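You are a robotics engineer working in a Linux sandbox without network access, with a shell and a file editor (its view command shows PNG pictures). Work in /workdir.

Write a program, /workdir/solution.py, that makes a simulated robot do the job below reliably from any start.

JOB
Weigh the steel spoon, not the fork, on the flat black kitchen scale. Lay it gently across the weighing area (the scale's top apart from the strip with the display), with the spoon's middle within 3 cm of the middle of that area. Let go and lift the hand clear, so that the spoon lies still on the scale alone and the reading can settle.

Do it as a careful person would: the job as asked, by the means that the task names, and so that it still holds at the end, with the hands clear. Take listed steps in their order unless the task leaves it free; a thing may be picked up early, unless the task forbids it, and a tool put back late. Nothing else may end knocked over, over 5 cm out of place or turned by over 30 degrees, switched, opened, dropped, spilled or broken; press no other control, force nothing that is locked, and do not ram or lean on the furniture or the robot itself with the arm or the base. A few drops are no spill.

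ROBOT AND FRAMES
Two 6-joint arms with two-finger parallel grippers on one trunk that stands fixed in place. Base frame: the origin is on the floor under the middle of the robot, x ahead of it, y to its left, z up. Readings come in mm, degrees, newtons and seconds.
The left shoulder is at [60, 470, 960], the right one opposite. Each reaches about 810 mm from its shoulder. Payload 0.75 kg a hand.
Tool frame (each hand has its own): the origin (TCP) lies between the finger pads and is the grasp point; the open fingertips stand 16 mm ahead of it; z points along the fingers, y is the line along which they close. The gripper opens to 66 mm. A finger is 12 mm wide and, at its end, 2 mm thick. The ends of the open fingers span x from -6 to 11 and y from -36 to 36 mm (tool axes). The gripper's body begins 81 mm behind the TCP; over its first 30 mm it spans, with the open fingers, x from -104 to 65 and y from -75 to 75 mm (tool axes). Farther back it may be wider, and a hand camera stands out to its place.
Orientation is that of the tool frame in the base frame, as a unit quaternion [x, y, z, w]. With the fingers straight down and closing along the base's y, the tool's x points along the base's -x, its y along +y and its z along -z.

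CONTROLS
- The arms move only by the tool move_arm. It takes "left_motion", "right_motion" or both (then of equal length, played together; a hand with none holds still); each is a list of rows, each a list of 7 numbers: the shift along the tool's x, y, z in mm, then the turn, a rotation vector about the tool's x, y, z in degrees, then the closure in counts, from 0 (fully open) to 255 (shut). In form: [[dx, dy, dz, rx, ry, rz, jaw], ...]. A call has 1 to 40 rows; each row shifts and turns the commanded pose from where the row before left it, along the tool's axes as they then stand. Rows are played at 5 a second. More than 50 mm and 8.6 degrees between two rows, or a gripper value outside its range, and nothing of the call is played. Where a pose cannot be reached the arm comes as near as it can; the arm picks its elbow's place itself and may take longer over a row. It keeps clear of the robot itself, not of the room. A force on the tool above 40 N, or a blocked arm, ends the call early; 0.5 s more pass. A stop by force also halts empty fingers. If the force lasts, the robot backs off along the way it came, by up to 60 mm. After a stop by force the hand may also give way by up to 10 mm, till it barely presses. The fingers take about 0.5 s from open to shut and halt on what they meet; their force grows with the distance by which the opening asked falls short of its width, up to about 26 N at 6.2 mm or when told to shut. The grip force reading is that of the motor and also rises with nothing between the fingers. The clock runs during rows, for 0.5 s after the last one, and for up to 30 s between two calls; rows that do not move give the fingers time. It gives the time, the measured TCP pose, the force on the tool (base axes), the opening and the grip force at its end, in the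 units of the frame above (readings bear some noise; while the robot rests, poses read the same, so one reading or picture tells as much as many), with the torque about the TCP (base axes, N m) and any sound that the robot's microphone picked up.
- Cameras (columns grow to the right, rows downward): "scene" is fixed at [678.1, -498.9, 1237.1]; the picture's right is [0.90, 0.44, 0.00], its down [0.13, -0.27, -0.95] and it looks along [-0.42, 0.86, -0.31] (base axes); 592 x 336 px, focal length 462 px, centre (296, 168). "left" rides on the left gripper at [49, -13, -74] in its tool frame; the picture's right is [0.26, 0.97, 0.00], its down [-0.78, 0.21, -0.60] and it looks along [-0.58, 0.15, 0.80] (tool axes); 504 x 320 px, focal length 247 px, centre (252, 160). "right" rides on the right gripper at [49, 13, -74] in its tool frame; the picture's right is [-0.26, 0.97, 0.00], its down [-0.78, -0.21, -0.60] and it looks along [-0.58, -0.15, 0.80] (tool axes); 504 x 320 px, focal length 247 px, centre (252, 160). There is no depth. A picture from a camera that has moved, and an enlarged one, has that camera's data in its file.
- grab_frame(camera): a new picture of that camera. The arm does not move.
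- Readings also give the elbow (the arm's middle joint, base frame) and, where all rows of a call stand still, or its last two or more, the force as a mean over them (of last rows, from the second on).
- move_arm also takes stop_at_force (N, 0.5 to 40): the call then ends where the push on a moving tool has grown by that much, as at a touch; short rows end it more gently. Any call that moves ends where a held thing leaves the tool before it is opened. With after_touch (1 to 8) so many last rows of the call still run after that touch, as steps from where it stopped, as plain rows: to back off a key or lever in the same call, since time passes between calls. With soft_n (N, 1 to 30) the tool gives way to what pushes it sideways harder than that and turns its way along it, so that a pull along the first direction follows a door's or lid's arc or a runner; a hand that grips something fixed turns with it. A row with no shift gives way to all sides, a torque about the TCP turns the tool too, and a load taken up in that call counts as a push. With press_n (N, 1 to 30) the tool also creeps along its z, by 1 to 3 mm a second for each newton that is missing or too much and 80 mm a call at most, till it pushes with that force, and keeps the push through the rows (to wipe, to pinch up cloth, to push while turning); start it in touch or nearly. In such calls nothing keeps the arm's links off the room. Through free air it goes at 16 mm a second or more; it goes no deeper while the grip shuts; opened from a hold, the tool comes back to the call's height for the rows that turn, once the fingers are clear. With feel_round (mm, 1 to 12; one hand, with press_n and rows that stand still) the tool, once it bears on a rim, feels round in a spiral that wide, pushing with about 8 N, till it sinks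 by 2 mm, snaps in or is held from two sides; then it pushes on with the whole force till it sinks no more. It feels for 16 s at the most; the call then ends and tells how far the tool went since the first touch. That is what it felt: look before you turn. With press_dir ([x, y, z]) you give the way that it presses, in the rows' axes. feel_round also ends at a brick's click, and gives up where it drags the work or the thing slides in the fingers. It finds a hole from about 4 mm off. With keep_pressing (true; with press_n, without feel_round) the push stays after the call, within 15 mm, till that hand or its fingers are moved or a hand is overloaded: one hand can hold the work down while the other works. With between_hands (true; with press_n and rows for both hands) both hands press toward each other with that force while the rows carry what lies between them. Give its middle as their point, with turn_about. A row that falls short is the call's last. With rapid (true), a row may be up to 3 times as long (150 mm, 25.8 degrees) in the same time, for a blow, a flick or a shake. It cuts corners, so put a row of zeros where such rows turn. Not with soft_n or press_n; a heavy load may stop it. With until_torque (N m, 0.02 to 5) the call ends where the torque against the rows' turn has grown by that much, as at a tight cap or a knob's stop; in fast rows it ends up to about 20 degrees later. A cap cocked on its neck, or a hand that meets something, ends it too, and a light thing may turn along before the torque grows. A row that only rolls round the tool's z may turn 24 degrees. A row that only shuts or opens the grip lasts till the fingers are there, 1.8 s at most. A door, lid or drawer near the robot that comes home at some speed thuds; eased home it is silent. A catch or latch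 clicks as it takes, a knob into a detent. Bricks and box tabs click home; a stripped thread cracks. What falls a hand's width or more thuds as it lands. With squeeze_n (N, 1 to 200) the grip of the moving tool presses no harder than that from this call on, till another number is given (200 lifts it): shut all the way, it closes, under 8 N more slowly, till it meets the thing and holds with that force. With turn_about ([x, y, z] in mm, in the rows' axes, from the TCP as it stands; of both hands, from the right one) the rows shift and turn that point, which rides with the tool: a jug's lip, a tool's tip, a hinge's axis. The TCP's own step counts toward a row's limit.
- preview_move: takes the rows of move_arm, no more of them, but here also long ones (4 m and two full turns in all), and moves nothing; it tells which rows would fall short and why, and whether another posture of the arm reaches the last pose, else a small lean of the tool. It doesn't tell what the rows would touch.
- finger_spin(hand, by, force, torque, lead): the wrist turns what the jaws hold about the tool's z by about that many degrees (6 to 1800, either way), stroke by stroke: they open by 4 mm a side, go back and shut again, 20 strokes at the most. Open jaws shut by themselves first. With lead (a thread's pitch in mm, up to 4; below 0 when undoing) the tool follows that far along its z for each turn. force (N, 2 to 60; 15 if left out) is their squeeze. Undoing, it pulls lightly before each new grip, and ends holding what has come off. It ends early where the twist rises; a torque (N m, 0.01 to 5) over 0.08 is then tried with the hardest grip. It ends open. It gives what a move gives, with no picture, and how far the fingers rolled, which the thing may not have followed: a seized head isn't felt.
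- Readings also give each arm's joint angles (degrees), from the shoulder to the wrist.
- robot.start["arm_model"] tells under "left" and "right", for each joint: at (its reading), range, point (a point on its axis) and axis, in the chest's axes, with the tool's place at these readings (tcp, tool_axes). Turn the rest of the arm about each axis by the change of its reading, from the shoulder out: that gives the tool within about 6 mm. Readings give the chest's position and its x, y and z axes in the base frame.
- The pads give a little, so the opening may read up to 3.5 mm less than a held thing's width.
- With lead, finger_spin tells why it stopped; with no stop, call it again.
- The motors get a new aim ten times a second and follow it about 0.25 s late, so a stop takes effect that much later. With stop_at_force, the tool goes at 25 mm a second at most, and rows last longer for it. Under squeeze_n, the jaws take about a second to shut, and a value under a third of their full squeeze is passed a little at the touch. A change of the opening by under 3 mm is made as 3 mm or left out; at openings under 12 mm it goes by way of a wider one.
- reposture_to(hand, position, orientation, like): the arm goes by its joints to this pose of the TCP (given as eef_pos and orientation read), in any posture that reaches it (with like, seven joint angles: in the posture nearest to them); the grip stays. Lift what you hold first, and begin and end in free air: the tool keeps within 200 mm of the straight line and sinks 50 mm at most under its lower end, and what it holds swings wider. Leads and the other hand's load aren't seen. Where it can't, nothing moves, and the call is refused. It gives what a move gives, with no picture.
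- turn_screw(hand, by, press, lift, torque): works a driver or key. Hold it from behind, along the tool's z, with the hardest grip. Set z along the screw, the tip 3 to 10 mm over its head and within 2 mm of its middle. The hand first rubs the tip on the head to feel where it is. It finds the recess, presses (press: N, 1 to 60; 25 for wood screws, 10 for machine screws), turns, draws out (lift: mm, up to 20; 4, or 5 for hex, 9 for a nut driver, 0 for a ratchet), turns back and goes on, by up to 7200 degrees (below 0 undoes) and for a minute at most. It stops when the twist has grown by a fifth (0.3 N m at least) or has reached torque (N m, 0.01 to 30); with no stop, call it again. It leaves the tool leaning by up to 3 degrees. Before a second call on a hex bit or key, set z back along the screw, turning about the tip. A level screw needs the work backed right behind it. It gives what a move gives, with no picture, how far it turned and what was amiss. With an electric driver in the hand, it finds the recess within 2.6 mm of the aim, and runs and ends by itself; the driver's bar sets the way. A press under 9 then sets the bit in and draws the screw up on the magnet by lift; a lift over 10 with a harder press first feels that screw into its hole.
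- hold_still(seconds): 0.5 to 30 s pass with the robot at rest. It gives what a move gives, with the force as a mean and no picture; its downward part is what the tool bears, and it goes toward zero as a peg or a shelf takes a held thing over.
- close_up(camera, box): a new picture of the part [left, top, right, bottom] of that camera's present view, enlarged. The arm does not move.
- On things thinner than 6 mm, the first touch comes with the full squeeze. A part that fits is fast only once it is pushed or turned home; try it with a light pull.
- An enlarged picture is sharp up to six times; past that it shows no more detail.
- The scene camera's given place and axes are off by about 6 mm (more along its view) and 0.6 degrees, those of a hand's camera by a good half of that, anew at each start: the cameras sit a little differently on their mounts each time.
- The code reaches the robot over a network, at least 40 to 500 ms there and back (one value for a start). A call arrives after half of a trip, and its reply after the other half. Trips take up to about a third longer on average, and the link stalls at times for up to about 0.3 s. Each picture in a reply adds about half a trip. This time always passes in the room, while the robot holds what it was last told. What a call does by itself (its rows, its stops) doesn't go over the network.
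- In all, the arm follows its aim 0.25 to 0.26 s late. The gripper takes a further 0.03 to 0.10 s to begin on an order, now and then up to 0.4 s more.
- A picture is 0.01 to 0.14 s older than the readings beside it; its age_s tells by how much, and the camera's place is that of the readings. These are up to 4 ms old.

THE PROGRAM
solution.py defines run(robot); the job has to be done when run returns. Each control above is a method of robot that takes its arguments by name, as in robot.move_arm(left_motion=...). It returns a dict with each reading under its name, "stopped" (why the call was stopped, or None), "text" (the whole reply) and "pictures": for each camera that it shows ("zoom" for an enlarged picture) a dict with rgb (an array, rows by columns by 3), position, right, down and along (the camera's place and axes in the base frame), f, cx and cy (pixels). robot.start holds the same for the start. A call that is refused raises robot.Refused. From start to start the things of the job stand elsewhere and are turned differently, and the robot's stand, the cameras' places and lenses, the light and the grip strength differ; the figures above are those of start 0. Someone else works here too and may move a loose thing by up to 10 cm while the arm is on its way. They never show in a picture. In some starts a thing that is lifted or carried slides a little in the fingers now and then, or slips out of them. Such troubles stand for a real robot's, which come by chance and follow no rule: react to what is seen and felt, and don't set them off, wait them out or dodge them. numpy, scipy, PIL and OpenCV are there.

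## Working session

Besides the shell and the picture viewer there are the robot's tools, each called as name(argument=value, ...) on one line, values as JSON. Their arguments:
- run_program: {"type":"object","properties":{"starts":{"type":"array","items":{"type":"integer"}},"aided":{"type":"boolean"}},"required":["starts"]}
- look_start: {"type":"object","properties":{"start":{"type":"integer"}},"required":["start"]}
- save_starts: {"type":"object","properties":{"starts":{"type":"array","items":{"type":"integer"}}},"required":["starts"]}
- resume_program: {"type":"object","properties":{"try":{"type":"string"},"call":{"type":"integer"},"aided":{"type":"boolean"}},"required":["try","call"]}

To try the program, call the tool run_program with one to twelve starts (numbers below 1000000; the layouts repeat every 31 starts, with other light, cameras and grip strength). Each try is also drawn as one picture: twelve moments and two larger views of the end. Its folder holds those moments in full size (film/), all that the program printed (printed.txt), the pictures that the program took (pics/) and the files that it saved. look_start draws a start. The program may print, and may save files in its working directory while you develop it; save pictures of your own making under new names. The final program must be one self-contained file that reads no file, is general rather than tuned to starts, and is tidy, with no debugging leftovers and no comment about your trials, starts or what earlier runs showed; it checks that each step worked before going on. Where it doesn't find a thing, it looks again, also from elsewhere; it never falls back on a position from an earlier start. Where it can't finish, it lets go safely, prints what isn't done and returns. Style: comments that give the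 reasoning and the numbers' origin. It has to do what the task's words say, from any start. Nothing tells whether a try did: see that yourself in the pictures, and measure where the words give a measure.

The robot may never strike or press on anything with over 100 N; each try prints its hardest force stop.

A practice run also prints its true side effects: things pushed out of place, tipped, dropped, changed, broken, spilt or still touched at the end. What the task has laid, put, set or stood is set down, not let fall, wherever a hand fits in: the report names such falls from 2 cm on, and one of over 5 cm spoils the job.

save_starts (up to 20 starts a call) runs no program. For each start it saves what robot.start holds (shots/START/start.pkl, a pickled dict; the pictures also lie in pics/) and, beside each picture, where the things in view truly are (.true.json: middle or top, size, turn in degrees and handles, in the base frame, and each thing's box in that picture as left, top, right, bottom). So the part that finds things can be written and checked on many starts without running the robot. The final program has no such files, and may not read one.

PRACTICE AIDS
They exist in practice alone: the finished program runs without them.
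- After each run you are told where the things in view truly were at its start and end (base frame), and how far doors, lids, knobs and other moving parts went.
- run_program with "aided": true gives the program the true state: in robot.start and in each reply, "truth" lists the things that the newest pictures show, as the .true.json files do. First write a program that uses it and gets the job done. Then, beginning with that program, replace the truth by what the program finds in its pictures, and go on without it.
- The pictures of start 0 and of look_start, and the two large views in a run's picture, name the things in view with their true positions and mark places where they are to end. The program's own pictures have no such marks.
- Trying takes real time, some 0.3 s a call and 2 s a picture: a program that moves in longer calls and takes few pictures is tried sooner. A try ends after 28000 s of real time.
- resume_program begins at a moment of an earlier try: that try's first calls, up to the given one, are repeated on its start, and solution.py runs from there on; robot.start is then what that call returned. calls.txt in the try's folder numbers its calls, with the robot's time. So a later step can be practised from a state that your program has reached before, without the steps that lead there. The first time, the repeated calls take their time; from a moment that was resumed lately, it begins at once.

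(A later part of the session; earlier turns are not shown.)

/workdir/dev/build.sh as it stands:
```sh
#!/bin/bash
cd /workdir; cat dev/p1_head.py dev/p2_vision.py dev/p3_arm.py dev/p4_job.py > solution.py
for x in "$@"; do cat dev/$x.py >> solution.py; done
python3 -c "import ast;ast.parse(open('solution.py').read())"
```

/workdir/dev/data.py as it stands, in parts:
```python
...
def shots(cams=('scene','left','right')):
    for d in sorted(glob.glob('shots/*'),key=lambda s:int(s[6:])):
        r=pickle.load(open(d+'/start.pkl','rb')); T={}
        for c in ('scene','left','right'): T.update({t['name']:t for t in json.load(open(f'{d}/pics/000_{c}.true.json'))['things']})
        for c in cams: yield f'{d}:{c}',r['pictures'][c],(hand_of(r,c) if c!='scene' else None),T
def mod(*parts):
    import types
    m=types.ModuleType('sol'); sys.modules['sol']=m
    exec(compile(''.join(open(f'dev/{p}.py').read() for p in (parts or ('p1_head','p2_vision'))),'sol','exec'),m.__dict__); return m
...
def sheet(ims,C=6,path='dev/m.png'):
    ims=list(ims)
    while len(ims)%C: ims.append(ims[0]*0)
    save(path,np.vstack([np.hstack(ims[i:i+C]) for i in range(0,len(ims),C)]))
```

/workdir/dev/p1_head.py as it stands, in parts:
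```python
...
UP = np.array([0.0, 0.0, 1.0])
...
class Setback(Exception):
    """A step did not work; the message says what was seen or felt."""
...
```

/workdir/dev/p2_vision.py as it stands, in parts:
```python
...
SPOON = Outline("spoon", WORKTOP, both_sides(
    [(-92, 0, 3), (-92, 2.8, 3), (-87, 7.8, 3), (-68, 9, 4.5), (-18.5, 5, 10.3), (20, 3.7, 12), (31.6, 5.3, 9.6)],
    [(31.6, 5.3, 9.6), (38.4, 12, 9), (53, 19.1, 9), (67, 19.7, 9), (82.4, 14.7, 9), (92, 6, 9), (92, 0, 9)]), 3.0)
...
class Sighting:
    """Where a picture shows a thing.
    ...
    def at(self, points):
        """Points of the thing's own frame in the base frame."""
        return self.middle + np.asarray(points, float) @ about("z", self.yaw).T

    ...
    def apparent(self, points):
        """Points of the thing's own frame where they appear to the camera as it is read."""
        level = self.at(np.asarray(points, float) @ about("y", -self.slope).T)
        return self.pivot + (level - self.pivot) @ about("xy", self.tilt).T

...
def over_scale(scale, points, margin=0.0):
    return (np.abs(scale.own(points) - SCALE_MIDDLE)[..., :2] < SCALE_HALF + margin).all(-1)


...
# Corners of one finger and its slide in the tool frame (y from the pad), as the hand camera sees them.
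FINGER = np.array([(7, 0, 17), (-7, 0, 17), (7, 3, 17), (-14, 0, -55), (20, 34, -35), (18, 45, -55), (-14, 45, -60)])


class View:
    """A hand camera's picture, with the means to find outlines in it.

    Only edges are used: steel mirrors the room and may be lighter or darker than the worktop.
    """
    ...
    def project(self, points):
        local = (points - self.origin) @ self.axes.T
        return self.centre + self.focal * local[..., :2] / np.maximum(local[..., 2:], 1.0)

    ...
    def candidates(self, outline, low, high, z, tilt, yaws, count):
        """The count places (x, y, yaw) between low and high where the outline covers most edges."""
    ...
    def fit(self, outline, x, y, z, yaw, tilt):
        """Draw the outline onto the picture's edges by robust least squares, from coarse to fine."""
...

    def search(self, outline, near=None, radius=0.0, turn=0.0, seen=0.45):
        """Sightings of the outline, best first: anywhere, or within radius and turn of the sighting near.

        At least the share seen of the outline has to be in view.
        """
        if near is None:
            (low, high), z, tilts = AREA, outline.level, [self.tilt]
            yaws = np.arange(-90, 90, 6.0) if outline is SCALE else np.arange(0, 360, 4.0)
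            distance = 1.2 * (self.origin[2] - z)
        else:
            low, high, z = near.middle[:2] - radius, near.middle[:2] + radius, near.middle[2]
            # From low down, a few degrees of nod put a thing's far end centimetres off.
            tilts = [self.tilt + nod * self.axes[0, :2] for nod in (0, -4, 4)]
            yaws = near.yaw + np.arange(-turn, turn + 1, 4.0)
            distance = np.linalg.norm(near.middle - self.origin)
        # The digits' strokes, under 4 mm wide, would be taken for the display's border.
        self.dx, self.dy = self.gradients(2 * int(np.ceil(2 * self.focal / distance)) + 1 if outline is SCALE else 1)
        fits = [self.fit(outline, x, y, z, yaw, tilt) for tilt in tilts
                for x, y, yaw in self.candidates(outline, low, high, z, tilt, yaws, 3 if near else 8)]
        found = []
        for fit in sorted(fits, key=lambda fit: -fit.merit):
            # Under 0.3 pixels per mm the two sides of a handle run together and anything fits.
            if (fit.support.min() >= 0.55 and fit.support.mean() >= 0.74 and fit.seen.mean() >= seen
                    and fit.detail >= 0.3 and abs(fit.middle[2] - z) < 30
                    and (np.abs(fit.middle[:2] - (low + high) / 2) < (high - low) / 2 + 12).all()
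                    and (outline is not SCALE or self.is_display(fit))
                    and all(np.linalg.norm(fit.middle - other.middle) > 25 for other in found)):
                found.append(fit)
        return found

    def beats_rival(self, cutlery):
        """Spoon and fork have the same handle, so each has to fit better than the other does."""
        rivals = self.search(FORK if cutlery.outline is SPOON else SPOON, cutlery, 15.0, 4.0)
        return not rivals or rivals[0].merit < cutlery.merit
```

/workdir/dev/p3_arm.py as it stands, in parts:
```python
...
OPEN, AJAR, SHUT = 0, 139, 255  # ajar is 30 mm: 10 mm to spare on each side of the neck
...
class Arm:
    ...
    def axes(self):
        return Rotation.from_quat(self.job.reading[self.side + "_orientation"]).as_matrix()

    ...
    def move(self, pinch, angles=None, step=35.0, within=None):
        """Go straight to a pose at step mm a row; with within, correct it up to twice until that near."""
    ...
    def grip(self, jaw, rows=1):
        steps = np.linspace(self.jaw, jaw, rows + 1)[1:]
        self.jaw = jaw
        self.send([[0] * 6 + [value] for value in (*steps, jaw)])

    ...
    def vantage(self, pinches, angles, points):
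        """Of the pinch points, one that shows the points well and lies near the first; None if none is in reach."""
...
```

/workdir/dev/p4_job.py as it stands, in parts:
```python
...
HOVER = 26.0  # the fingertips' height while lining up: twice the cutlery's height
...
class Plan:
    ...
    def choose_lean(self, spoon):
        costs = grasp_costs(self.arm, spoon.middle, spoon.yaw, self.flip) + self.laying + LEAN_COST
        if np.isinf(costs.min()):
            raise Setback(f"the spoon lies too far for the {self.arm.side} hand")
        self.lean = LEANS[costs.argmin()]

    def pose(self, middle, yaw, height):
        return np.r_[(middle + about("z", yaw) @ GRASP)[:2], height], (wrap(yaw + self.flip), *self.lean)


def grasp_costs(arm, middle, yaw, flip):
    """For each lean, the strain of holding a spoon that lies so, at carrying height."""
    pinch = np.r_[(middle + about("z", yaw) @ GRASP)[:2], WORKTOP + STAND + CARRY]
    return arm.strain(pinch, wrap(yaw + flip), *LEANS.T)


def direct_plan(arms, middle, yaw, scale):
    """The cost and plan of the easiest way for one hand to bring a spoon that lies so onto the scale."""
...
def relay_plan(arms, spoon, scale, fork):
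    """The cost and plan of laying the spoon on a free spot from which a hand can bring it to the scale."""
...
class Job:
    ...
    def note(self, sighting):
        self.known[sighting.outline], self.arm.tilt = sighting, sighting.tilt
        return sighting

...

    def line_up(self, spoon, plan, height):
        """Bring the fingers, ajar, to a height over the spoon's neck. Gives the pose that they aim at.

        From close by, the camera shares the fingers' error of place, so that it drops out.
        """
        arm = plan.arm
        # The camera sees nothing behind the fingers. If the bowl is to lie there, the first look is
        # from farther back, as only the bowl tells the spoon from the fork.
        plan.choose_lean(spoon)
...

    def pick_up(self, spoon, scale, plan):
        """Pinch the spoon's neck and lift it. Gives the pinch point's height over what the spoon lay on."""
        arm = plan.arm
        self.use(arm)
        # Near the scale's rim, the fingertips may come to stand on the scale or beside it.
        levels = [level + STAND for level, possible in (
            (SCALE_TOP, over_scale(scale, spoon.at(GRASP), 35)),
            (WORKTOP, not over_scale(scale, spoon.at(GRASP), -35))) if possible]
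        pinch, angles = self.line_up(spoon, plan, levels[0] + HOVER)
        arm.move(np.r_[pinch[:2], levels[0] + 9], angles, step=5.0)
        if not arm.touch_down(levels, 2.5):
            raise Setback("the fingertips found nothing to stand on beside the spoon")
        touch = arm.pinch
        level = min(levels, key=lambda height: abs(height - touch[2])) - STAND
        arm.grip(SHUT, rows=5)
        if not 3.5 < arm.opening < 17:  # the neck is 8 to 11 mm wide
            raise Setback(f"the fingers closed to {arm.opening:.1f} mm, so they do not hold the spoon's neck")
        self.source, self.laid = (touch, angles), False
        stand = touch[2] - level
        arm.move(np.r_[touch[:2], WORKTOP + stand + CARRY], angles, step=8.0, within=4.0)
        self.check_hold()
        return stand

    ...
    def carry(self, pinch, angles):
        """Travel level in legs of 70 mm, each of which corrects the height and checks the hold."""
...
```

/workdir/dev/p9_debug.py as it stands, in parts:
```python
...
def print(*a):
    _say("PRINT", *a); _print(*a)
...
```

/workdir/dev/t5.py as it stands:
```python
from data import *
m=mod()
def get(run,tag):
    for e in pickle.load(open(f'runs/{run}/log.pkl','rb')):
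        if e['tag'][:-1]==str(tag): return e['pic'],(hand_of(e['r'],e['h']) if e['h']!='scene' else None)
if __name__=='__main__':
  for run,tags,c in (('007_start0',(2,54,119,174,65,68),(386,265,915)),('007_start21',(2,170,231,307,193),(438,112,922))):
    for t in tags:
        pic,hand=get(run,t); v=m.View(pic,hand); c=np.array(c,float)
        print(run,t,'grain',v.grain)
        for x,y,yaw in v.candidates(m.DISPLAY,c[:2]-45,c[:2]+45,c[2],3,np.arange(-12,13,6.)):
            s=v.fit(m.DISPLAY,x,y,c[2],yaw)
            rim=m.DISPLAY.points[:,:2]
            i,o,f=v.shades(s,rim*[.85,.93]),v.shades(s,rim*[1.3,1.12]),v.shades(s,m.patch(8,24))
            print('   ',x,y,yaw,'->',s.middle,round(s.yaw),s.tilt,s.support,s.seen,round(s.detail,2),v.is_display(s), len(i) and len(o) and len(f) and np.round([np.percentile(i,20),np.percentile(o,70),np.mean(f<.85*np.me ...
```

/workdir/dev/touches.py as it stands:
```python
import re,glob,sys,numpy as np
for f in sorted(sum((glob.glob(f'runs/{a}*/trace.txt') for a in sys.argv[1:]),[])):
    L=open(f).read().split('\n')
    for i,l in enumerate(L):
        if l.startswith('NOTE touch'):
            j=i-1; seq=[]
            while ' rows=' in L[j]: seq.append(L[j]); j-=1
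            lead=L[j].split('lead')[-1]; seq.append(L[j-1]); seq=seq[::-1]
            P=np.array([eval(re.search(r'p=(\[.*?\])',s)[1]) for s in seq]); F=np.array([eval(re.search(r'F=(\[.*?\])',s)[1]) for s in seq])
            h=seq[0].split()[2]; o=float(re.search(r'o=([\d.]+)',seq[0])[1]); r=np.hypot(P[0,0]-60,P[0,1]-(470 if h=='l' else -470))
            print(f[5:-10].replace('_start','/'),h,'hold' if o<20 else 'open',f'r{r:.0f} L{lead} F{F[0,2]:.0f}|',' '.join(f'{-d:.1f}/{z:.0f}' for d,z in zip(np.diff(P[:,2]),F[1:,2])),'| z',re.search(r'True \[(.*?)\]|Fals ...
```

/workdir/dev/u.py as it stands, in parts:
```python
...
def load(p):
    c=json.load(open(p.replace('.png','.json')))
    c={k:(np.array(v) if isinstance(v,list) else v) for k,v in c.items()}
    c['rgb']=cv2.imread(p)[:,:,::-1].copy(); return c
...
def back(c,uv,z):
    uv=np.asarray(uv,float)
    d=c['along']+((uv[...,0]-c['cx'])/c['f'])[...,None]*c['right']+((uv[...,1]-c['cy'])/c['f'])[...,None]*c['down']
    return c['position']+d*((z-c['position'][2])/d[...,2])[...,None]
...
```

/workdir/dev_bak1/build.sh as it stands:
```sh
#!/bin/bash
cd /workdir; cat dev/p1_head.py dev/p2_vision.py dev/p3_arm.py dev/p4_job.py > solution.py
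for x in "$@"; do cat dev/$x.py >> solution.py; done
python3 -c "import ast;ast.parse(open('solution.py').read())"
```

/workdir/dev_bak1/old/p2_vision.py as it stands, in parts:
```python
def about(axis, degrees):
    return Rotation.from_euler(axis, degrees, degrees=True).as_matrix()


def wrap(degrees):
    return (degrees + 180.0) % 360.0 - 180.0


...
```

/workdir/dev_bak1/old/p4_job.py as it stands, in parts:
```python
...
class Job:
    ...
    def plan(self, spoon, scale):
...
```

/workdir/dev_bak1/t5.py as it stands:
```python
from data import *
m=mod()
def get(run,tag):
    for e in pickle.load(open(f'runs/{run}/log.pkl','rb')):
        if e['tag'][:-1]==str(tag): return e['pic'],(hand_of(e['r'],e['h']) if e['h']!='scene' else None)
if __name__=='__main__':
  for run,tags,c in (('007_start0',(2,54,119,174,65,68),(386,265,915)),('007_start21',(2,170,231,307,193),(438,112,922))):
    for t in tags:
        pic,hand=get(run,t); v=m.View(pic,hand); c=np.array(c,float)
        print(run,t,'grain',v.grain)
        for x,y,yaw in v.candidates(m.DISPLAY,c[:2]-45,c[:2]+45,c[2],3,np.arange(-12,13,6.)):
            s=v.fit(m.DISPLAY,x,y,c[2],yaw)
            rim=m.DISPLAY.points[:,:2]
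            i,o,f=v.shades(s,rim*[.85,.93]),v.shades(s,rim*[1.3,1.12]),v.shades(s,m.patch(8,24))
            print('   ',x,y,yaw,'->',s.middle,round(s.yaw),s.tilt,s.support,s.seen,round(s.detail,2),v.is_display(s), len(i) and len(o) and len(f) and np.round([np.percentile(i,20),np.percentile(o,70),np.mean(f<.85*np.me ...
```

```bash
cd /workdir; for s in 52 54; do echo == $s; grep -B9 "under the hand" runs/012_start$s/trace.txt | grep -v " rows=" | cut -c1-170; done; python3 dev/touches.py 012 | cut -c1-210
```

```text
== 52
  #94 picture right
search spoon f=247 [<[ 471.4 -163.7  904.6] yaw 133.2 tilt [1.2 1.2] sl -0.2 sup [96 77 71 93] seen [ 44  44 100 100] d 1.96>]
search fork f=247 []
NOTE plan <right flip 0.0 lean [ 5. -4.] spot [ 441.9 -100.2  904.6] yaw 113>
    move err [-0.5 -0.9  0.5] at [ 464.  -157.3  938.5] [133.2   5.   -4.1] lead 0.00
  #97 picture right
search spoon f=247 []
PRINT Setback: the spoon is no longer under the hand.
--
  #109 picture right
search spoon f=247 [<[ 470.8 -164.   903.9] yaw 133.1 tilt [1.8 0.7] sl -0.1 sup [96 82 78 86] seen [ 41  44 100 100] d 1.99>]
search fork f=247 []
NOTE plan <right flip 0.0 lean [ 5. -4.] spot [458.6 -78.6 903.1] yaw 133>
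    move err [ 1.1 -1.6 -1.1] at [ 465.  -158.3  936.9] [133.5   5.   -4. ] lead 0.07
  #112 picture right
search spoon f=247 []
PRINT Setback: the spoon is no longer under the hand.
== 54
search spoon f=247 [<[560.2 -75.7 896.6] yaw -89.2 tilt [-0.2 -1.5] sl 0.6 sup [56 91 75 97] seen [100 100 100 100] d 0.59>]
search fork f=247 []
NOTE plan <right flip 180.0 lean [35. -4.] spot [438.9 -48.4 892. ] yaw -69>
    move err [-0.2  0.7 -2.8] at [560.2 -85.  935.2] [91.1 35.  -3.6] lead 1.00
  #17 picture right
search spoon f=247 []
PRINT Setback: the spoon is no longer under the hand.
--
  #29 picture right
search spoon f=247 [<[560.1 -75.3 897.9] yaw -89.1 tilt [-1.  -1.4] sl 0.0 sup [69 85 82 97] seen [100 100 100 100] d 0.62>]
search fork f=247 []
NOTE plan <right flip 180.0 lean [35. -4.] spot [420.1 -52.6 895.5] yaw -88>
    move err [ 1.9 -0.5  1.1] at [562.1 -85.9 939.1] [90.9 34.9 -4. ] lead 0.96
  #32 picture right
search spoon f=247 []
PRINT Setback: the spoon is no longer under the hand.
012/32 l open r640 L 0.00 F2| 0.8/7 3.6/5 0.6/9 0.1/15 -0.1/13 -0.1/0 | z 919.1] 912.]
012/32 l hold r530 L 0.00 F2| 2.2/2 1.5/3 -0.1/4 0.3/6 1.6/5 1.0/6 1.0/6 1.4/6 1.6/5 0.1/8 -0.0/11 -0.0/12 -0.1/8 | z ] 937.1]
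012/33 l open r630 L 0.00 F4| 0.3/6 0.5/5 2.2/6 3.5/6 0.4/7 0.1/12 -0.0/13 -0.0/10 | z 915.2] 912.]
012/33 l hold r568 L 0.08 F3| 1.0/2 1.2/5 0.8/6 1.2/5 1.8/6 1.0/10 -0.0/6 -0.2/9 0.3/11 -0.0/12 -0.0/4 | z 933.5] 933.2]
012/37 l open r585 L 0.06 F7| 3.7/6 2.4/7 3.6/6 2.6/6 2.4/7 0.3/11 0.2/16 0.1/16 -0.0/18 -0.0/20 -0.1/2 | z 904.6] 912.]
012/37 l open r565 L 0.00 F6| 2.9/5 1.8/5 2.5/4 1.5/7 2.8/5 3.3/5 1.8/6 0.1/9 0.4/15 -0.2/18 0.1/18 -0.0/19 -0.2/3 | z 904.7] 912.]
012/37 l hold r447 L 1.00 F1| -0.0/0 0.6/2 1.2/1 0.4/2 0.6/2 0.4/3 0.3/3 0.2/4 0.3/5 1.4/4 0.6/8 0.1/11 0.1/12 0.1/14 -0.0/5 | z 924.9] 922.7]
012/38 l open r672 L 0.00 F6| 1.3/6 1.7/6 5.0/8 -0.0/9 0.3/11 0.1/14 -0.1/6 | z 916.4] 912.]
012/38 l hold r530 L 0.00 F6| 0.5/7 1.2/6 1.7/6 1.8/6 0.2/6 1.2/8 0.3/10 -0.0/10 -0.0/11 -0.0/7 | z 936.7] 934.4]
012/42 l open r509 L 0.00 F5| 2.4/6 2.7/5 2.1/5 2.0/6 3.0/6 0.6/11 -0.0/15 0.1/16 -0.1/12 | z 909.2] 912.]
012/42 l hold r463 L 0.18 F4| 1.4/4 0.8/6 1.2/6 0.4/5 1.8/5 1.3/7 0.1/11 0.1/15 -0.0/18 -0.0/9 | z 926.7] 927.2]
012/43 l open r578 L 1.00 F1| -0.4/0 1.5/2 1.3/1 -0.2/-0 1.0/3 1.0/5 -0.0/7 0.1/8 -0.0/10 -0.1/-0 | z 912.2] 912.]
012/43 l hold r533 L 0.00 F4| 1.4/2 1.3/5 0.4/5 2.3/3 1.0/5 1.4/5 1.9/6 2.0/6 0.8/6 0.4/10 -0.0/12 -0.0/13 -0.1/11 | z 928.8] 930.2]
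012/49 l open r608 L 0.00 F2| 0.5/6 3.8/3 1.0/7 2.2/7 1.7/8 0.1/13 -0.0/16 -0.0/17 -0.1/9 | z 914.5] 912.]
012/49 l open r514 L 1.00 F2| 1.9/2 -0.1/3 1.6/4 1.5/3 2.2/3 1.1/4 0.8/4 0.1/8 -0.0/12 -0.0/14 -0.1/-0 | z 911.8] 912.]
012/49 l hold r456 L 0.00 F6| 1.4/6 0.5/8 1.7/8 2.5/8 1.9/6 1.2/7 1.8/7 1.4/9 0.1/16 -0.0/18 -0.0/18 -0.0/13 | z ] 929.8]
012/52 r open r521 L 0.00 F6| 3.3/4 0.8/5 2.9/6 1.9/6 1.4/9 0.1/13 0.1/18 0.1/20 -0.1/13 | z 910.8] 912.]
012/52 r hold r559 L 1.00 F-7| -0.4/-1 0.6/1 0.4/2 0.5/1 -0.1/2 2.0/4 -0.0/-0 0.1/-0 -0.3/0 1.6/6 -0.0/6 -0.0/7 -0.0/7 -0.0/4 | z 910.9] 910.8]
012/52 r open r511 L 0.00 F7| 3.3/6 2.0/6 2.4/6 2.5/10 -0.0/13 -0.0/15 -0.0/19 -0.0/7 | z 911.1] 912.]
012/52 r hold r533 L 0.16 F2| 2.1/-0 0.3/6 0.5/6 2.4/5 0.4/6 0.9/5 0.5/11 -0.0/12 0.1/16 -0.0/11 | z 910.2] 911.1]
012/52 l open r670 L 0.00 F6| 4.0/5 1.4/6 4.2/3 0.2/6 0.3/7 0.2/9 -0.0/5 | z 915.1] 912.]
012/52 l hold r593 L 0.11 F-0| 0.3/4 0.3/6 3.8/6 0.4/5 0.4/6 2.5/6 0.6/6 1.8/4 -0.0/6 -0.0/8 0.3/13 0.1/14 -0.0/5 | z 929.4] 933.1]
012/53 l open r665 L 0.00 F6| 3.5/6 1.7/7 3.3/6 1.1/7 4.0/5 1.6/6 2.1/6 1.2/11 -0.0/13 -0.1/12 0.1/16 -0.0/9 | z ] 912.]
012/53 l hold r580 L 0.00 F-0| 0.8/4 0.6/4 1.2/5 0.3/6 1.5/5 1.5/6 1.8/5 1.3/7 0.8/6 0.4/7 -0.0/9 -0.1/11 -0.0/8 | z 925.1] 924.]
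012/54 r open r630 L 0.00 F5| 0.1/6 0.7/6 2.5/6 2.1/6 3.5/6 2.0/5 1.8/6 1.9/7 -0.0/11 0.3/15 -0.0/17 -0.1/9 | z 911.9] 912.]
012/54 r hold r540 L 0.02 F2| 1.6/5 2.9/4 0.2/5 2.3/5 0.5/5 0.4/7 0.4/9 0.1/9 -0.0/5 | z 912.2] 911.9]
012/54 l open r640 L 0.00 F6| 2.5/7 2.6/7 3.2/4 0.9/8 0.1/12 -0.0/15 -0.0/6 | z ] 912.]
012/54 l hold r576 L 1.00 F1| 0.4/1 -0.1/1 -0.1/3 -0.0/1 0.2/3 2.1/2 1.3/3 0.1/2 0.1/3 0.5/3 0.7/4 0.3/6 -0.0/7 -0.1/6 -0.1/8 -0.0/2 | z 937.9] 936.]
012/60 r open r526 L 0.98 F1| 0.9/1 1.5/2 1.3/2 1.9/2 0.6/3 -0.1/7 -0.0/8 -0.0/10 -0.1/-2 | z 915.4] 912.]
012/60 r open r533 L 0.81 F2| 1.3/2 0.2/1 1.9/3 0.1/2 1.2/4 0.1/6 2.7/4 1.4/8 -0.0/12 -0.0/13 -0.1/16 -0.0/9 | z 915.6] 912.]
012/60 r hold r568 L 0.90 F3| 0.5/4 0.5/4 2.7/3 -0.0/2 -0.0/2 0.9/2 0.1/3 0.2/3 1.0/4 2.4/4 0.1/4 0.1/5 1.8/4 0.2/3 0.2/5 0.4/5 0.1/9 -0.1/12 0.1/12 -0.0/-2 | z 915.4] 915.6]
012/60 l open r520 L 0.00 F6| 2.6/7 2.5/7 2.3/7 2.7/7 3.4/6 0.4/5 1.7/12 -0.0/18 -0.0/18 -0.0/19 -0.1/14 | z 911.9] 912.]
012/60 l hold r465 L 1.00 F-6| -0.4/-4 -0.1/0 1.0/0 0.3/2 1.0/3 0.9/2 -0.0/2 -0.1/2 1.4/2 0.9/4 0.9/3 0.1/3 0.8/4 0.1/4 0.8/6 0.3/10 -0.0/11 -0.0/12 -0.0/7 | z 928.1] 929.9]
012/61 l open r648 L 0.00 F6| 2.4/6 2.3/6 0.4/13 -0.0/15 0.1/15 -0.1/8 | z 916.8] 912.]
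012/61 l hold r555 L 0.00 F2| 2.5/0 -0.3/4 0.1/4 1.3/6 1.0/6 1.4/5 1.8/6 0.8/5 1.1/7 0.1/8 -0.0/10 -0.0/10 -0.0/9 | z 934.9] 934.8]
```

```bash
cd /workdir; grep "NOTE\|PRINT" runs/012_start52/trace.txt | cut -c1-120; cat > dev/t9.py <<'E'
from t5 import *
ims=[]
for run,tag,mid,yaw,tilt in (('012_start52',97,[471.4,-163.7,904.6],133.2,[1.2,1.2]),('012_start54',17,[560.2,-75.7,896.6],-89.2,[-.2,-1.5]),('012_start52',94,[471.4,-163.7,904.6],133.2,[1.2,1.2]),('012_start54',14,[560.2,-75.7,896.6],-89.2,[-.2,-1.5])):
    p,h=get(run,tag); z=m.View(p,*h,tilt); near=m.Sighting(m.SPOON,np.array(mid),yaw,0,np.array(tilt),h[0])
    im=cv2.resize((255*(p['rgb']/255.)**0.8).astype(np.uint8),None,fx=1.5,fy=1.5)
    im[cv2.resize(z.clear,None,fx=1.5,fy=1.5)==0]//=2
    if tag in (97,17):
      for nod in (0,-4,4):
        t=z.tilt+nod*z.axes[0,:2]
        for x,y,yaw in z.candidates(m.SPOON,near.middle[:2]-10,near.middle[:2]+10,near.middle[2],t,near.yaw+np.arange(-4,5,4.),2):
            f=z.fit(m.SPOON,x,y,near.middle[2],yaw,t); print(nod,f.middle,round(f.yaw),f.tilt,f.support,f.seen,round(f.detail,2))
    for q in z.project(near.apparent(m.SPOON.points)): cv2.circle(im,tuple((q*1.5+0.5).astype(int)),1,(255,0,0),-1)
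    ims.append(im)
sheet(ims,2)
E
python3 dev/t9.py
```

```text
NOTE plan <right flip 180.0 lean [5. 4.] spot [467.4 -86.3 902.3] yaw 131>
NOTE plan <right flip 180.0 lean [5. 4.] spot [467.4 -86.3 902.3] yaw 131>
NOTE touch True [ 447.6 -119.   910.8] [89.8  5.5  3.4] [912.]
NOTE lifted [ 446.3 -117.2  950.6] 10.3 10.8
NOTE touch True [461.1 -79.3 910.9] [-49.    4.7   4.8] [910.8]
NOTE let go [461.1 -79.3 910.9] 9.8
NOTE plan <left flip 180.0 lean [35.  0.] spot None yaw 90>
PRINT Setback: the spoon is no longer where it was seen.
NOTE let go [410.1 -20.9 949.2] 66.0
NOTE plan <right flip 0.0 lean [ 5. -4.] spot [ 441.9 -100.2  904.6] yaw 113>
NOTE plan <right flip 0.0 lean [ 5. -4.] spot [ 441.9 -100.2  904.6] yaw 113>
PRINT Setback: the spoon is no longer under the hand.
NOTE let go [ 464.  -157.3  938.5] 30.0
NOTE plan <right flip 0.0 lean [ 5. -4.] spot [458.6 -78.6 903.1] yaw 133>
NOTE plan <right flip 0.0 lean [ 5. -4.] spot [458.6 -78.6 903.1] yaw 133>
PRINT Setback: the spoon is no longer under the hand.
NOTE let go [ 465.  -158.3  936.9] 30.0
NOTE plan <right flip 0.0 lean [ 5. -4.] spot [438.9 -98.6 902.9] yaw 113>
NOTE plan <right flip 0.0 lean [ 5. -4.] spot [438.9 -98.6 902.9] yaw 113>
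NOTE touch True [ 464.7 -157.1  911.1] [132.9   5.1  -4.3] [912.]
NOTE lifted [ 465.  -156.7  953.5] 11.1 11.1
NOTE touch True [435.3 -88.7 910.2] [113.4   4.9  -4.2] [911.1]
NOTE let go [435.3 -88.7 910.2] 11.1
NOTE plan <left flip 180.0 lean [35.  0.] spot None yaw 90>
NOTE plan <left flip 180.0 lean [35.  4.] spot None yaw 90>
NOTE touch True [434.1 -91.  915.1] [-66.5  35.8   4.1] [912.]
NOTE lifted [435.5 -90.8 957.2] 10.8 15.1
NOTE touch True [537.6 112.4 929.4] [-88.7  35.6   3.9] [933.1]
NOTE let go [537.6 112.4 929.4] 10.8
PRINT Done: the spoon lies on the scale, 4 mm from the middle of the weighing area.
0 [ 470.67 -163.61  903.89] 133 [1.6  0.79] [0.97 0.51 0.93 0.97] [0.49 0.51 0.32 1.  ] 2.05
0 [ 470.39 -163.52  903.95] 133 [1.7  0.55] [0.97 0.51 0.93 0.94] [0.49 0.51 0.32 1.  ] 2.05
-4 [ 470.73 -163.66  904.1 ] 133 [1.52 0.8 ] [0.97 0.51 0.93 0.97] [0.49 0.51 0.32 1.  ] 2.05
-4 [ 470.77 -163.6   903.91] 133 [1.53 0.93] [0.97 0.51 0.93 0.97] [0.49 0.51 0.32 1.  ] 2.05
4 [ 470.74 -163.73  904.19] 133 [1.53 0.77] [0.97 0.51 0.93 0.97] [0.49 0.51 0.32 1.  ] 2.06
4 [ 470.35 -163.43  903.62] 133 [1.8  0.59] [0.97 0.51 0.93 0.97] [0.49 0.51 0.32 1.  ] 2.04
0 [561.65 -74.36 896.13] -89 [-0.31 -1.98] [0.58 0.94 0.48 0.88] [1.   1.   0.28 0.16] 1.4
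0 [ 555.52 -107.87  897.77] -83 [ 0.68 -1.2 ] [0.79 0.07 0.65 0.65] [0.81 0.42 0.   0.  ] 2.67
-4 [561.04 -75.56 897.71] -88 [ 1.53 -2.08] [0.52 0.78 0.48 0.88] [1.   1.   0.28 0.16] 1.46
-4 [555.69 -97.95 894.88] -83 [ 0.51 -1.12] [0.76 0.06 0.65 0.65] [0.88 0.44 0.   0.  ] 2.2
4 [561.61 -74.23 896.1 ] -89 [-0.31 -2.07] [0.58 0.94 0.48 0.88] [1.   1.   0.28 0.16] 1.4
4 [ 555.49 -107.38  897.54] -83 [ 0.51 -1.24] [0.74 0.06 0.65 0.65] [0.84 0.44 0.   0.  ] 2.64Traceback (most recent call last):
  File "/workdir/dev/t9.py", line 4, in <module>
    p,h=get(run,tag); z=m.View(p,*h,tilt); near=m.Sighting(m.SPOON,np.array(mid),yaw,0,np.array(tilt),h[0])
    ^^^
TypeError: cannot unpack non-iterable NoneType object
```

View /workdir/dev/m.png

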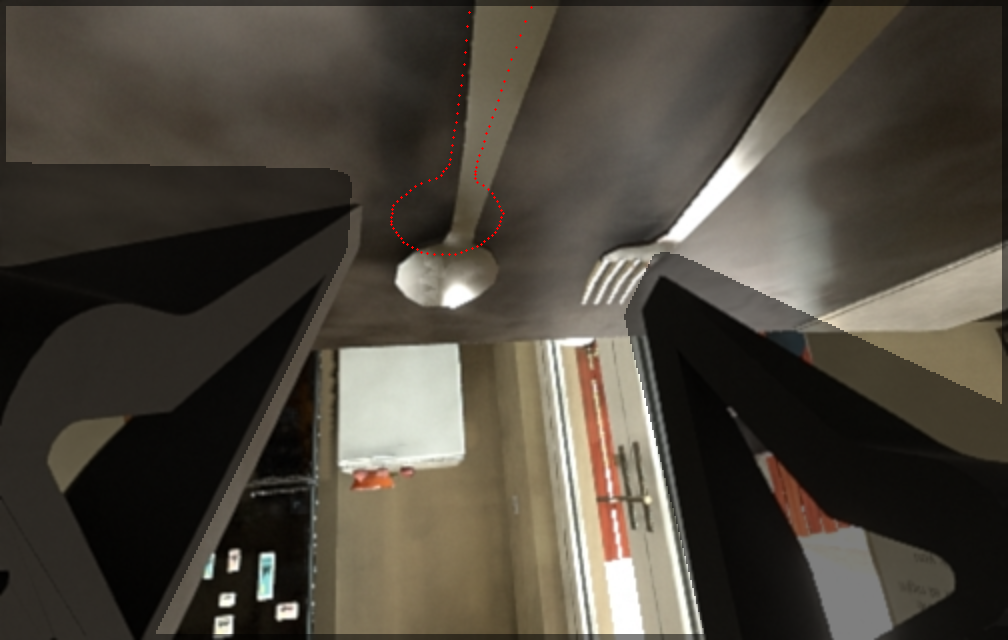

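```bash
cd /workdir; python3 - <<'E'
s=open('dev/t9.py').read()
a=s.index(",('012_start52',94"); b=s.index("):\n    p,h")
open('dev/t9.py','w').write(s[:a]+s[b:].replace("if tag in (97,17)","if 0"))
E
python3 dev/t9.py
```

```text
(no output)
```

View /workdir/dev/m.png

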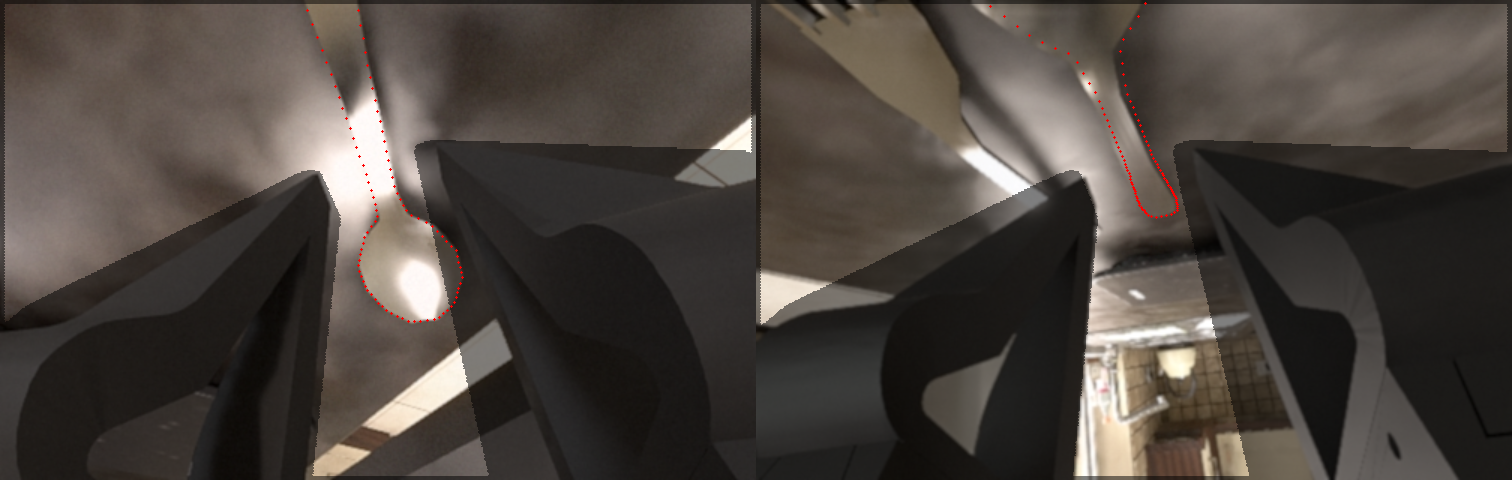

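```bash
cd /workdir; python3 - <<'E'
import re,glob,numpy as np
for f in sorted(glob.glob('runs/01[02]*/trace.txt')):
    L=open(f).read().split('\n'); out=[]; looks=0
    for i,l in enumerate(L):
        if 'picture zoom' in l and L[i+1].startswith('search'):
            m=re.search(r'sup \[(.*?)\]',L[i+1]); v=np.mean([int(x) for x in m[1].split()]) if m else 0
            if v<90: out.append((l.split()[0],L[i+1].split()[1],round(v)))
        looks+= 'picture left' in l or 'picture right' in l
    print(f[5:-10],looks,out)
E
grep -h -B1 -A3 "NOTE lifted" runs/012*/trace.txt >/dev/null; for f in runs/012*/trace.txt; do awk '/NOTE lifted/{h=1} /NOTE let go/{h=0} h&&/search scale/{print FILENAME, $0}' $f | cut -c6-16,27-160; done
```

```text
010_start21 21 [('#5', 'spoon', 0)]
010_start23 15 []
010_start29 19 []
010_start7 50 []
012_start32 6 []
012_start33 6 []
012_start37 11 []
012_start38 6 []
012_start42 7 []
012_start43 9 []
012_start49 13 []
012_start52 34 [('#5', 'spoon', 0), ('#13', 'fork', 0), ('#14', 'fork', 75), ('#15', 'fork', 74), ('#25', 'fork', 88)]
012_start53 6 [('#8', 'spoon', 88)]
012_start54 19 [('#136', 'scale', 90)]
012_start60 15 []
012_start61 8 []
012_start32 search scale f=247 [<[388.3 167.5 918.9] yaw 2.2 tilt [-2.9  1.7] sl 0.0 sup [97 97 65 94] seen [100  92   0 100] d 1.23>]
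012_start33 search scale f=247 [<[429.2 162.  923.9] yaw 0.8 tilt [-1.7  1.2] sl -0.0 sup [97 97 93 94] seen [100 100  80 100] d 1.20>]
012_start37 search scale f=247 [<[382.5 350.2 918.2] yaw -6.3 tilt [ 3.6 -1.5] sl -0.0 sup [95 96 94 65] seen [ 53  71 100   0] d 1.56>]
012_start38 search scale f=247 [<[388.2 167.9 922.1] yaw 0.0 tilt [-2.1  2. ] sl 0.0 sup [97 97 65 94] seen [100  92   0 100] d 1.12>]
012_start42 search scale f=247 [<[385.1 307.1 918.9] yaw 1.4 tilt [ 1.5 -1.2] sl 0.0 sup [97 90 85 65] seen [ 78  89 100   0] d 1.85>]
012_start43 search scale f=247 [<[468.8 332.2 919.4] yaw 2.3 tilt [-0.1 -2.2] sl 0.0 sup [96 97 94 65] seen [ 67  82 100   0] d 1.53>]
012_start49 search scale f=247 [<[334.2 223.7 917.9] yaw 2.5 tilt [2.  0.9] sl 0.0 sup [96 97 88 88] seen [75 89 40 40] d 1.64>]
012_start52 search scale f=247 [<[431.9 100.5 916.7] yaw 0.6 tilt [ 1.2 -1.3] sl -0.0 sup [97 97 94 76] seen [ 92 100 100  10] d 1.10>]
012_start53 search scale f=247 [<[385.8  93.  912.7] yaw -2.7 tilt [3.  1.9] sl -0.0 sup [97 97 94 94] seen [100 100 100 100] d 0.81>]
012_start54 search scale f=247 [<[436.  155.8 923.3] yaw 1.8 tilt [-3.5  2.7] sl 0.0 sup [97 97 86 94] seen [100  96  30 100] d 1.27>]
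012_start60 search scale f=247 [<[350.1 234.8 922.9] yaw -2.2 tilt [0.4 3. ] sl -0.0 sup [96 96 94 65] seen [ 60  75 100   0] d 2.11>]
012_start61 search scale f=247 [<[435.6 195.4 926.7] yaw 0.5 tilt [-2.   2.3] sl -0.0 sup [97 97 92 94] seen [100  96  70 100] d 1.03>]
```

```bash
cd /workdir; python3 - <<'E'
p='dev/p2_vision.py'; s=open(p).read()
a=s.index("    def search("); b=s.index("        if near is None:")
s=s[:a]+'''    def search(self, outline, near=None, radius=0.0, turn=0.0, bar=STRICT):
        """Sightings that pass the bar, best first: anywhere, or within radius and turn of the sighting near."""
'''+s[b:]
s=s.replace('''            if (fit.support.min() >= 0.55 and fit.support.mean() >= 0.74 and fit.seen.mean() >= seen
''','''            if (np.all(np.array([fit.support.min(), fit.support.mean(), fit.seen.mean()]) >= bar)
''')
s=s.replace("cutlery, 15.0, 4.0)","cutlery, 15.0, 4.0, LENIENT)")
s=s.replace('''(-14, 45, -60)])

''','''(-14, 45, -60)])
# Bars for a sighting: the support of its worst part, its mean support, and the share of it in view.
# The strict one keeps most of the worktop's mottling out. The lenient one is for a thing known to
# be near, of which the fingers may hide one half and glare may wash out one side.
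STRICT, LENIENT = (0.55, 0.74, 0.45), (0.3, 0.62, 0.3)

''')
open(p,'w').write(s)

p='dev/p4_job.py'; s=open(p).read()
a=s.index("    def line_up("); b=s.index("    def pick_up(")
s=s[:a]+'''    def identify(self, spoon, plan, height):
        """Bring the open hand near and make sure by the bowl that the spoon is there, not the fork.

        The camera sees nothing behind the fingers, so if the bowl is to lie there, the hand stays back.
        """
        arm = plan.arm
        arm.jaw = OPEN
        plan.choose_lean(spoon)
        for rise in (20, 55):  # a second look from higher up has the glare elsewhere
            pinch, angles = plan.pose(spoon.middle, spoon.yaw, height + rise)
            pinches = pinch - np.outer(range(0, 141, 10), about("z", angles[0])[:, 0])
            pinch = arm.vantage(pinches, angles, spoon.at(SPOON.points[SPOON.parts[2] | SPOON.parts[3]]))
            if pinch is None:
                continue
            arm.move(pinch, angles, step=25.0)
            view = arm.view()
            for found in view.search(SPOON, spoon, 35.0, 12.0, LENIENT)[:1]:
                if found.seen[2:].max() >= 0.4 and found.support[2:].mean() >= 0.7 and view.beats_rival(found):
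                    return self.note(found)
        raise Setback("the spoon is no longer where it was seen")

    def line_up(self, spoon, plan, height):
        """Bring the fingers, ajar, to a height over the spoon's neck. Gives the pose that they aim at.

        From close by, the camera shares the fingers' error of place, so that it drops out.
        """
        arm = plan.arm
        arm.jaw = AJAR
        plan.choose_lean(spoon)
        pinch, angles = plan.pose(spoon.middle, spoon.yaw, height)
        for _ in range(4):
            arm.move(pinch, angles, step=12.0, within=3.0)
            # The handle alone will do now, as the search is too narrow to take in a neighbour.
            found = arm.view().search(SPOON, spoon, 10.0, 4.0, LENIENT)
            if not found:
                raise Setback("the spoon is no longer under the hand")
            spoon = self.known[SPOON] = found[0]
            pinch, angles = plan.pose(spoon.middle, spoon.yaw, height)
            miss = np.abs((pinch - arm.pinch) @ about("z", spoon.yaw))
            if (miss < [5, 4, 10]).all() and abs(wrap(angles[0] - arm.angles[0])) < 3:
                return pinch, angles
        raise Setback("the hand could not be lined up with the spoon")

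'''+s[b:]
s=s.replace('''        pinch, angles = self.line_up(spoon, plan, levels[0] + HOVER)
''','''        spoon = self.identify(spoon, plan, levels[0] + HOVER)
        pinch, angles = self.line_up(spoon, plan, levels[0] + HOVER)
''')
open(p,'w').write(s)
E
dev/build.sh p9_debug; cat dev/t8.py
```

```text
from data import *
import time,types
m=mod('p1_head','p2_vision','p3_arm','p4_job')
def S(o,c,yaw): return m.Sighting(o,np.array(c,float),yaw,0.,np.zeros(2),np.zeros(3))
for n,p,h,T in list(shots(('scene',)))[:31]:
    r=pickle.load(open(n.split(':')[0]+'/start.pkl','rb')); job=m.Job(types.SimpleNamespace(start=r))
    try:
        sc=S(m.SCALE,np.array(T['kitchen scale pan']['top'])-[104,0,0],0.); sp=S(m.SPOON,np.array(T['dessert spoon']['centre'])-[0,0,6],-90.)
    except KeyError: print(n,'?'); continue
    fk=S(m.FORK,sc.at([86+90,-220,-18]),-90.)
    t=time.time(); c,pl=m.direct_plan(job.arms,sp.middle,sp.yaw,sc); txt=''
    if c<1.8: continue
    c1,p1=m.relay_plan(job.arms,sp,sc,fk)
    if p1: c2,p2=m.direct_plan(job.arms,p1.middle,p1.yaw,sc); txt=f'RELAY {c1:.1f} {p1.arm.side} {p1.lean} {p1.middle} {p1.yaw} then {c2:.1f} {p2.arm.side} {p2.flip} {p2.lean} {p2.yaw}'
    print(n,sp.middle[:2],sc.middle[:2],round(c,2),pl and (pl.arm.side,pl.flip,pl.lean,pl.yaw,pl.middle),txt,round(time.time()-t,1))
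print(len(job.arms[0].lookouts)); t=time.time(); q=job.arms[0].outlook(job.arms[0].lookouts,m.CELLS[:,None],66.); print(time.time()-t)
ch=np.exp(-0.5*(np.linalg.norm(m.CELLS-[450,0,900],axis=1)/350)**2)+0.02; tot=ch.sum()
for i in range(6):
    s=q@ch; k=s.argmax(); ch*=1-.9*q[k]; print(job.arms[0].lookouts[k],round(ch.sum()/tot,2))
```

```bash
cd /workdir; cat > dev/t10.py <<'E'
from data import *
import time,types
from multiprocessing import Pool
m=mod('p1_head','p2_vision','p3_arm','p4_job')
def S(o,c,yaw): return m.Sighting(o,np.array(c,float),yaw,0.,np.zeros(2),np.zeros(3))
def one(k):
    n,p,h,T=list(shots(('scene',)))[k]
    r=pickle.load(open(n.split(':')[0]+'/start.pkl','rb')); job=m.Job(types.SimpleNamespace(start=r))
    try:
        sc=S(m.SCALE,np.array(T['kitchen scale pan']['top'])-[104,0,0],0.); c0=np.array(T['dessert spoon']['centre'])-[0,0,6]
    except KeyError: return f'{n} ?'
    fk=S(m.FORK,sc.at([86+90,-220,-18]),-90.); rng=np.random.default_rng(k); bad=[]; N=0; relay=0; tmax=0
    while N<24:
        a=rng.uniform(0,2*np.pi); d=rng.uniform(50,100); sp=S(m.SPOON,c0+[d*np.cos(a),d*np.sin(a),0],-90+rng.uniform(-8,8))
        P=sp.at(sp.extent)
        if m.over_scale(sc,P,5).any() or np.linalg.norm((P[:,None]-fk.at(fk.extent))[...,:2],axis=2).min()<8 or sp.middle[0]<325 or sp.middle[1]<-175: continue
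        N+=1; c,pl=m.direct_plan(job.arms,sp.middle,sp.yaw,sc)
        if pl is None:
            t=time.time(); relay+=1; c,pl=m.relay_plan(job.arms,sp,sc,fk); tmax=max(tmax,time.time()-t)
            if pl is None:
                reach=any(np.isfinite(m.grasp_costs(a,sp.middle,sp.yaw,f).min()) for a in job.arms for f in (0,180))
                bad.append((*sp.middle[:2].round().astype(int).tolist(),'nospot' if reach else 'far'))
    return f'{k} spoon {c0[:2]} scale {sc.middle[:2]} relay {relay} t {tmax:.0f} bad {bad}'
if __name__=='__main__':
    for l in Pool(2).map(one,range(31),1): print(l)
E
time python3 dev/t10.py
```

```text
0 spoon [465.  38.] scale [384. 264.] relay 0 t 0 bad []
1 spoon [428. -44.] scale [384. 171.] relay 8 t 3 bad []
2 spoon [432. -40.] scale [434. 160.] relay 3 t 2 bad []
3 spoon [389.   3.] scale [384. 289.] relay 0 t 0 bad []
4 spoon [383.  -2.] scale [429. 230.] relay 0 t 0 bad []
5 spoon [422. -16.] scale [344. 230.] relay 0 t 0 bad []
6 spoon [349.  29.] scale [384. 340.] relay 0 t 0 bad []
7 spoon [412. -97.] scale [384. 167.] relay 6 t 3 bad []
8 spoon [502.  66.] scale [384. 341.] relay 0 t 0 bad []
9 spoon [410.  76.] scale [384. 403.] relay 0 t 0 bad []
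10 spoon [356.  81.] scale [423. 230.] relay 0 t 0 bad []
11 spoon [342.  62.] scale [384. 312.] relay 0 t 0 bad []
12 spoon [421.  24.] scale [470. 330.] relay 0 t 0 bad []
13 spoon [382. -26.] scale [384. 174.] relay 0 t 0 bad []
14 spoon [372. 111.] scale [449. 280.] relay 0 t 0 bad []
15 spoon [401.  75.] scale [434. 338.] relay 0 t 0 bad []
16 spoon [465.  22.] scale [468. 280.] relay 2 t 2 bad []
17 spoon [471.  46.] scale [384. 389.] relay 0 t 0 bad []
18 spoon [349. -52.] scale [330. 230.] relay 0 t 0 bad []
19 spoon [453.  -7.] scale [384. 282.] relay 1 t 2 bad []
20 spoon [373. -67.] scale [384. 175.] relay 2 t 3 bad []
21 spoon [ 450. -110.] scale [434.  98.] relay 17 t 3 bad []
22 spoon [ 351. -113.] scale [384.  98.] relay 0 t 0 bad []
23 spoon [566. -81.] scale [434. 149.] relay 21 t 3 bad [(654, -40, 'far'), (660, -72, 'far')]
24 spoon [402.   5.] scale [331. 230.] relay 0 t 0 bad []
25 spoon [384. -23.] scale [384. 171.] relay 0 t 0 bad []
26 spoon [383.   1.] scale [347. 280.] relay 0 t 0 bad []
27 spoon [474.  28.] scale [384. 344.] relay 0 t 0 bad []
28 spoon [422. -34.] scale [434. 275.] relay 6 t 3 bad []
29 spoon [ 448. -108.] scale [350. 230.] relay 5 t 3 bad []
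30 spoon [438. -58.] scale [434. 189.] relay 6 t 3 bad []
real	1m20.250s
user	2m37.795s
sys	0m0.374s
```

```bash
cd /workdir; cat > dev/p8_drop.py <<'E'

_CASES = [(0,-65,0),(40,-85,0),(60,-125,0),(-24,-30,0),(0,10,0),(104,-40,0),(20,-90,30),(104,0,0),(5,-110,-15),(-48,-20,0),(10,-20,-25),(50,-60,15)]
_sight = Job.sight_scale
def _drop(job, scale, angles, height):
    if hasattr(job, "dropped"): return _sight(job, scale, angles, height)
    job.dropped = True
    key = tuple(np.round(job.robot.start["left_eef_pos"]).astype(int))
    k = _KEYS[min(_KEYS, key=lambda q: np.abs(np.array(q) - key).sum())]
    x, y, turn = _CASES[k % len(_CASES)]; print("CASE", x, y, turn)
    p = scale.at([x, y - 10, 0]); p[2] = height
    job.carry(p, np.array(angles) + [turn, 0, 0])
    job.arm.grip(OPEN); job.arm.jaw = SHUT
    job.arm.grip(SHUT) if False else None
    job.arm.move(job.arm.pinch + 30 * UP) if False else None
    spoon = job.known[SPOON]; spoon.yaw = wrap(spoon.yaw + job.arm.angles[0] - job.source[1][0]); spoon.middle = np.r_[job.arm.pinch[:2], spoon.middle[2]]
    job.source = None; job.arm.jaw = OPEN
    raise Setback("test release")
Job.sight_scale = _drop
E
python3 - <<'E'
import pickle,numpy as np
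S=[0,3,5,8,9,10,12,15,17,24,26,27]
K={tuple(int(v) for v in np.round(pickle.load(open(f'/workdir/shots/{s}/start.pkl','rb'))['left_eef_pos'])):i for i,s in enumerate(S)}
print(len(K)); open('/workdir/dev/p8_drop.py','a').write(f'_KEYS = {K}\n')
E
dev/build.sh p8_drop p9_debug
```

```text
12
```

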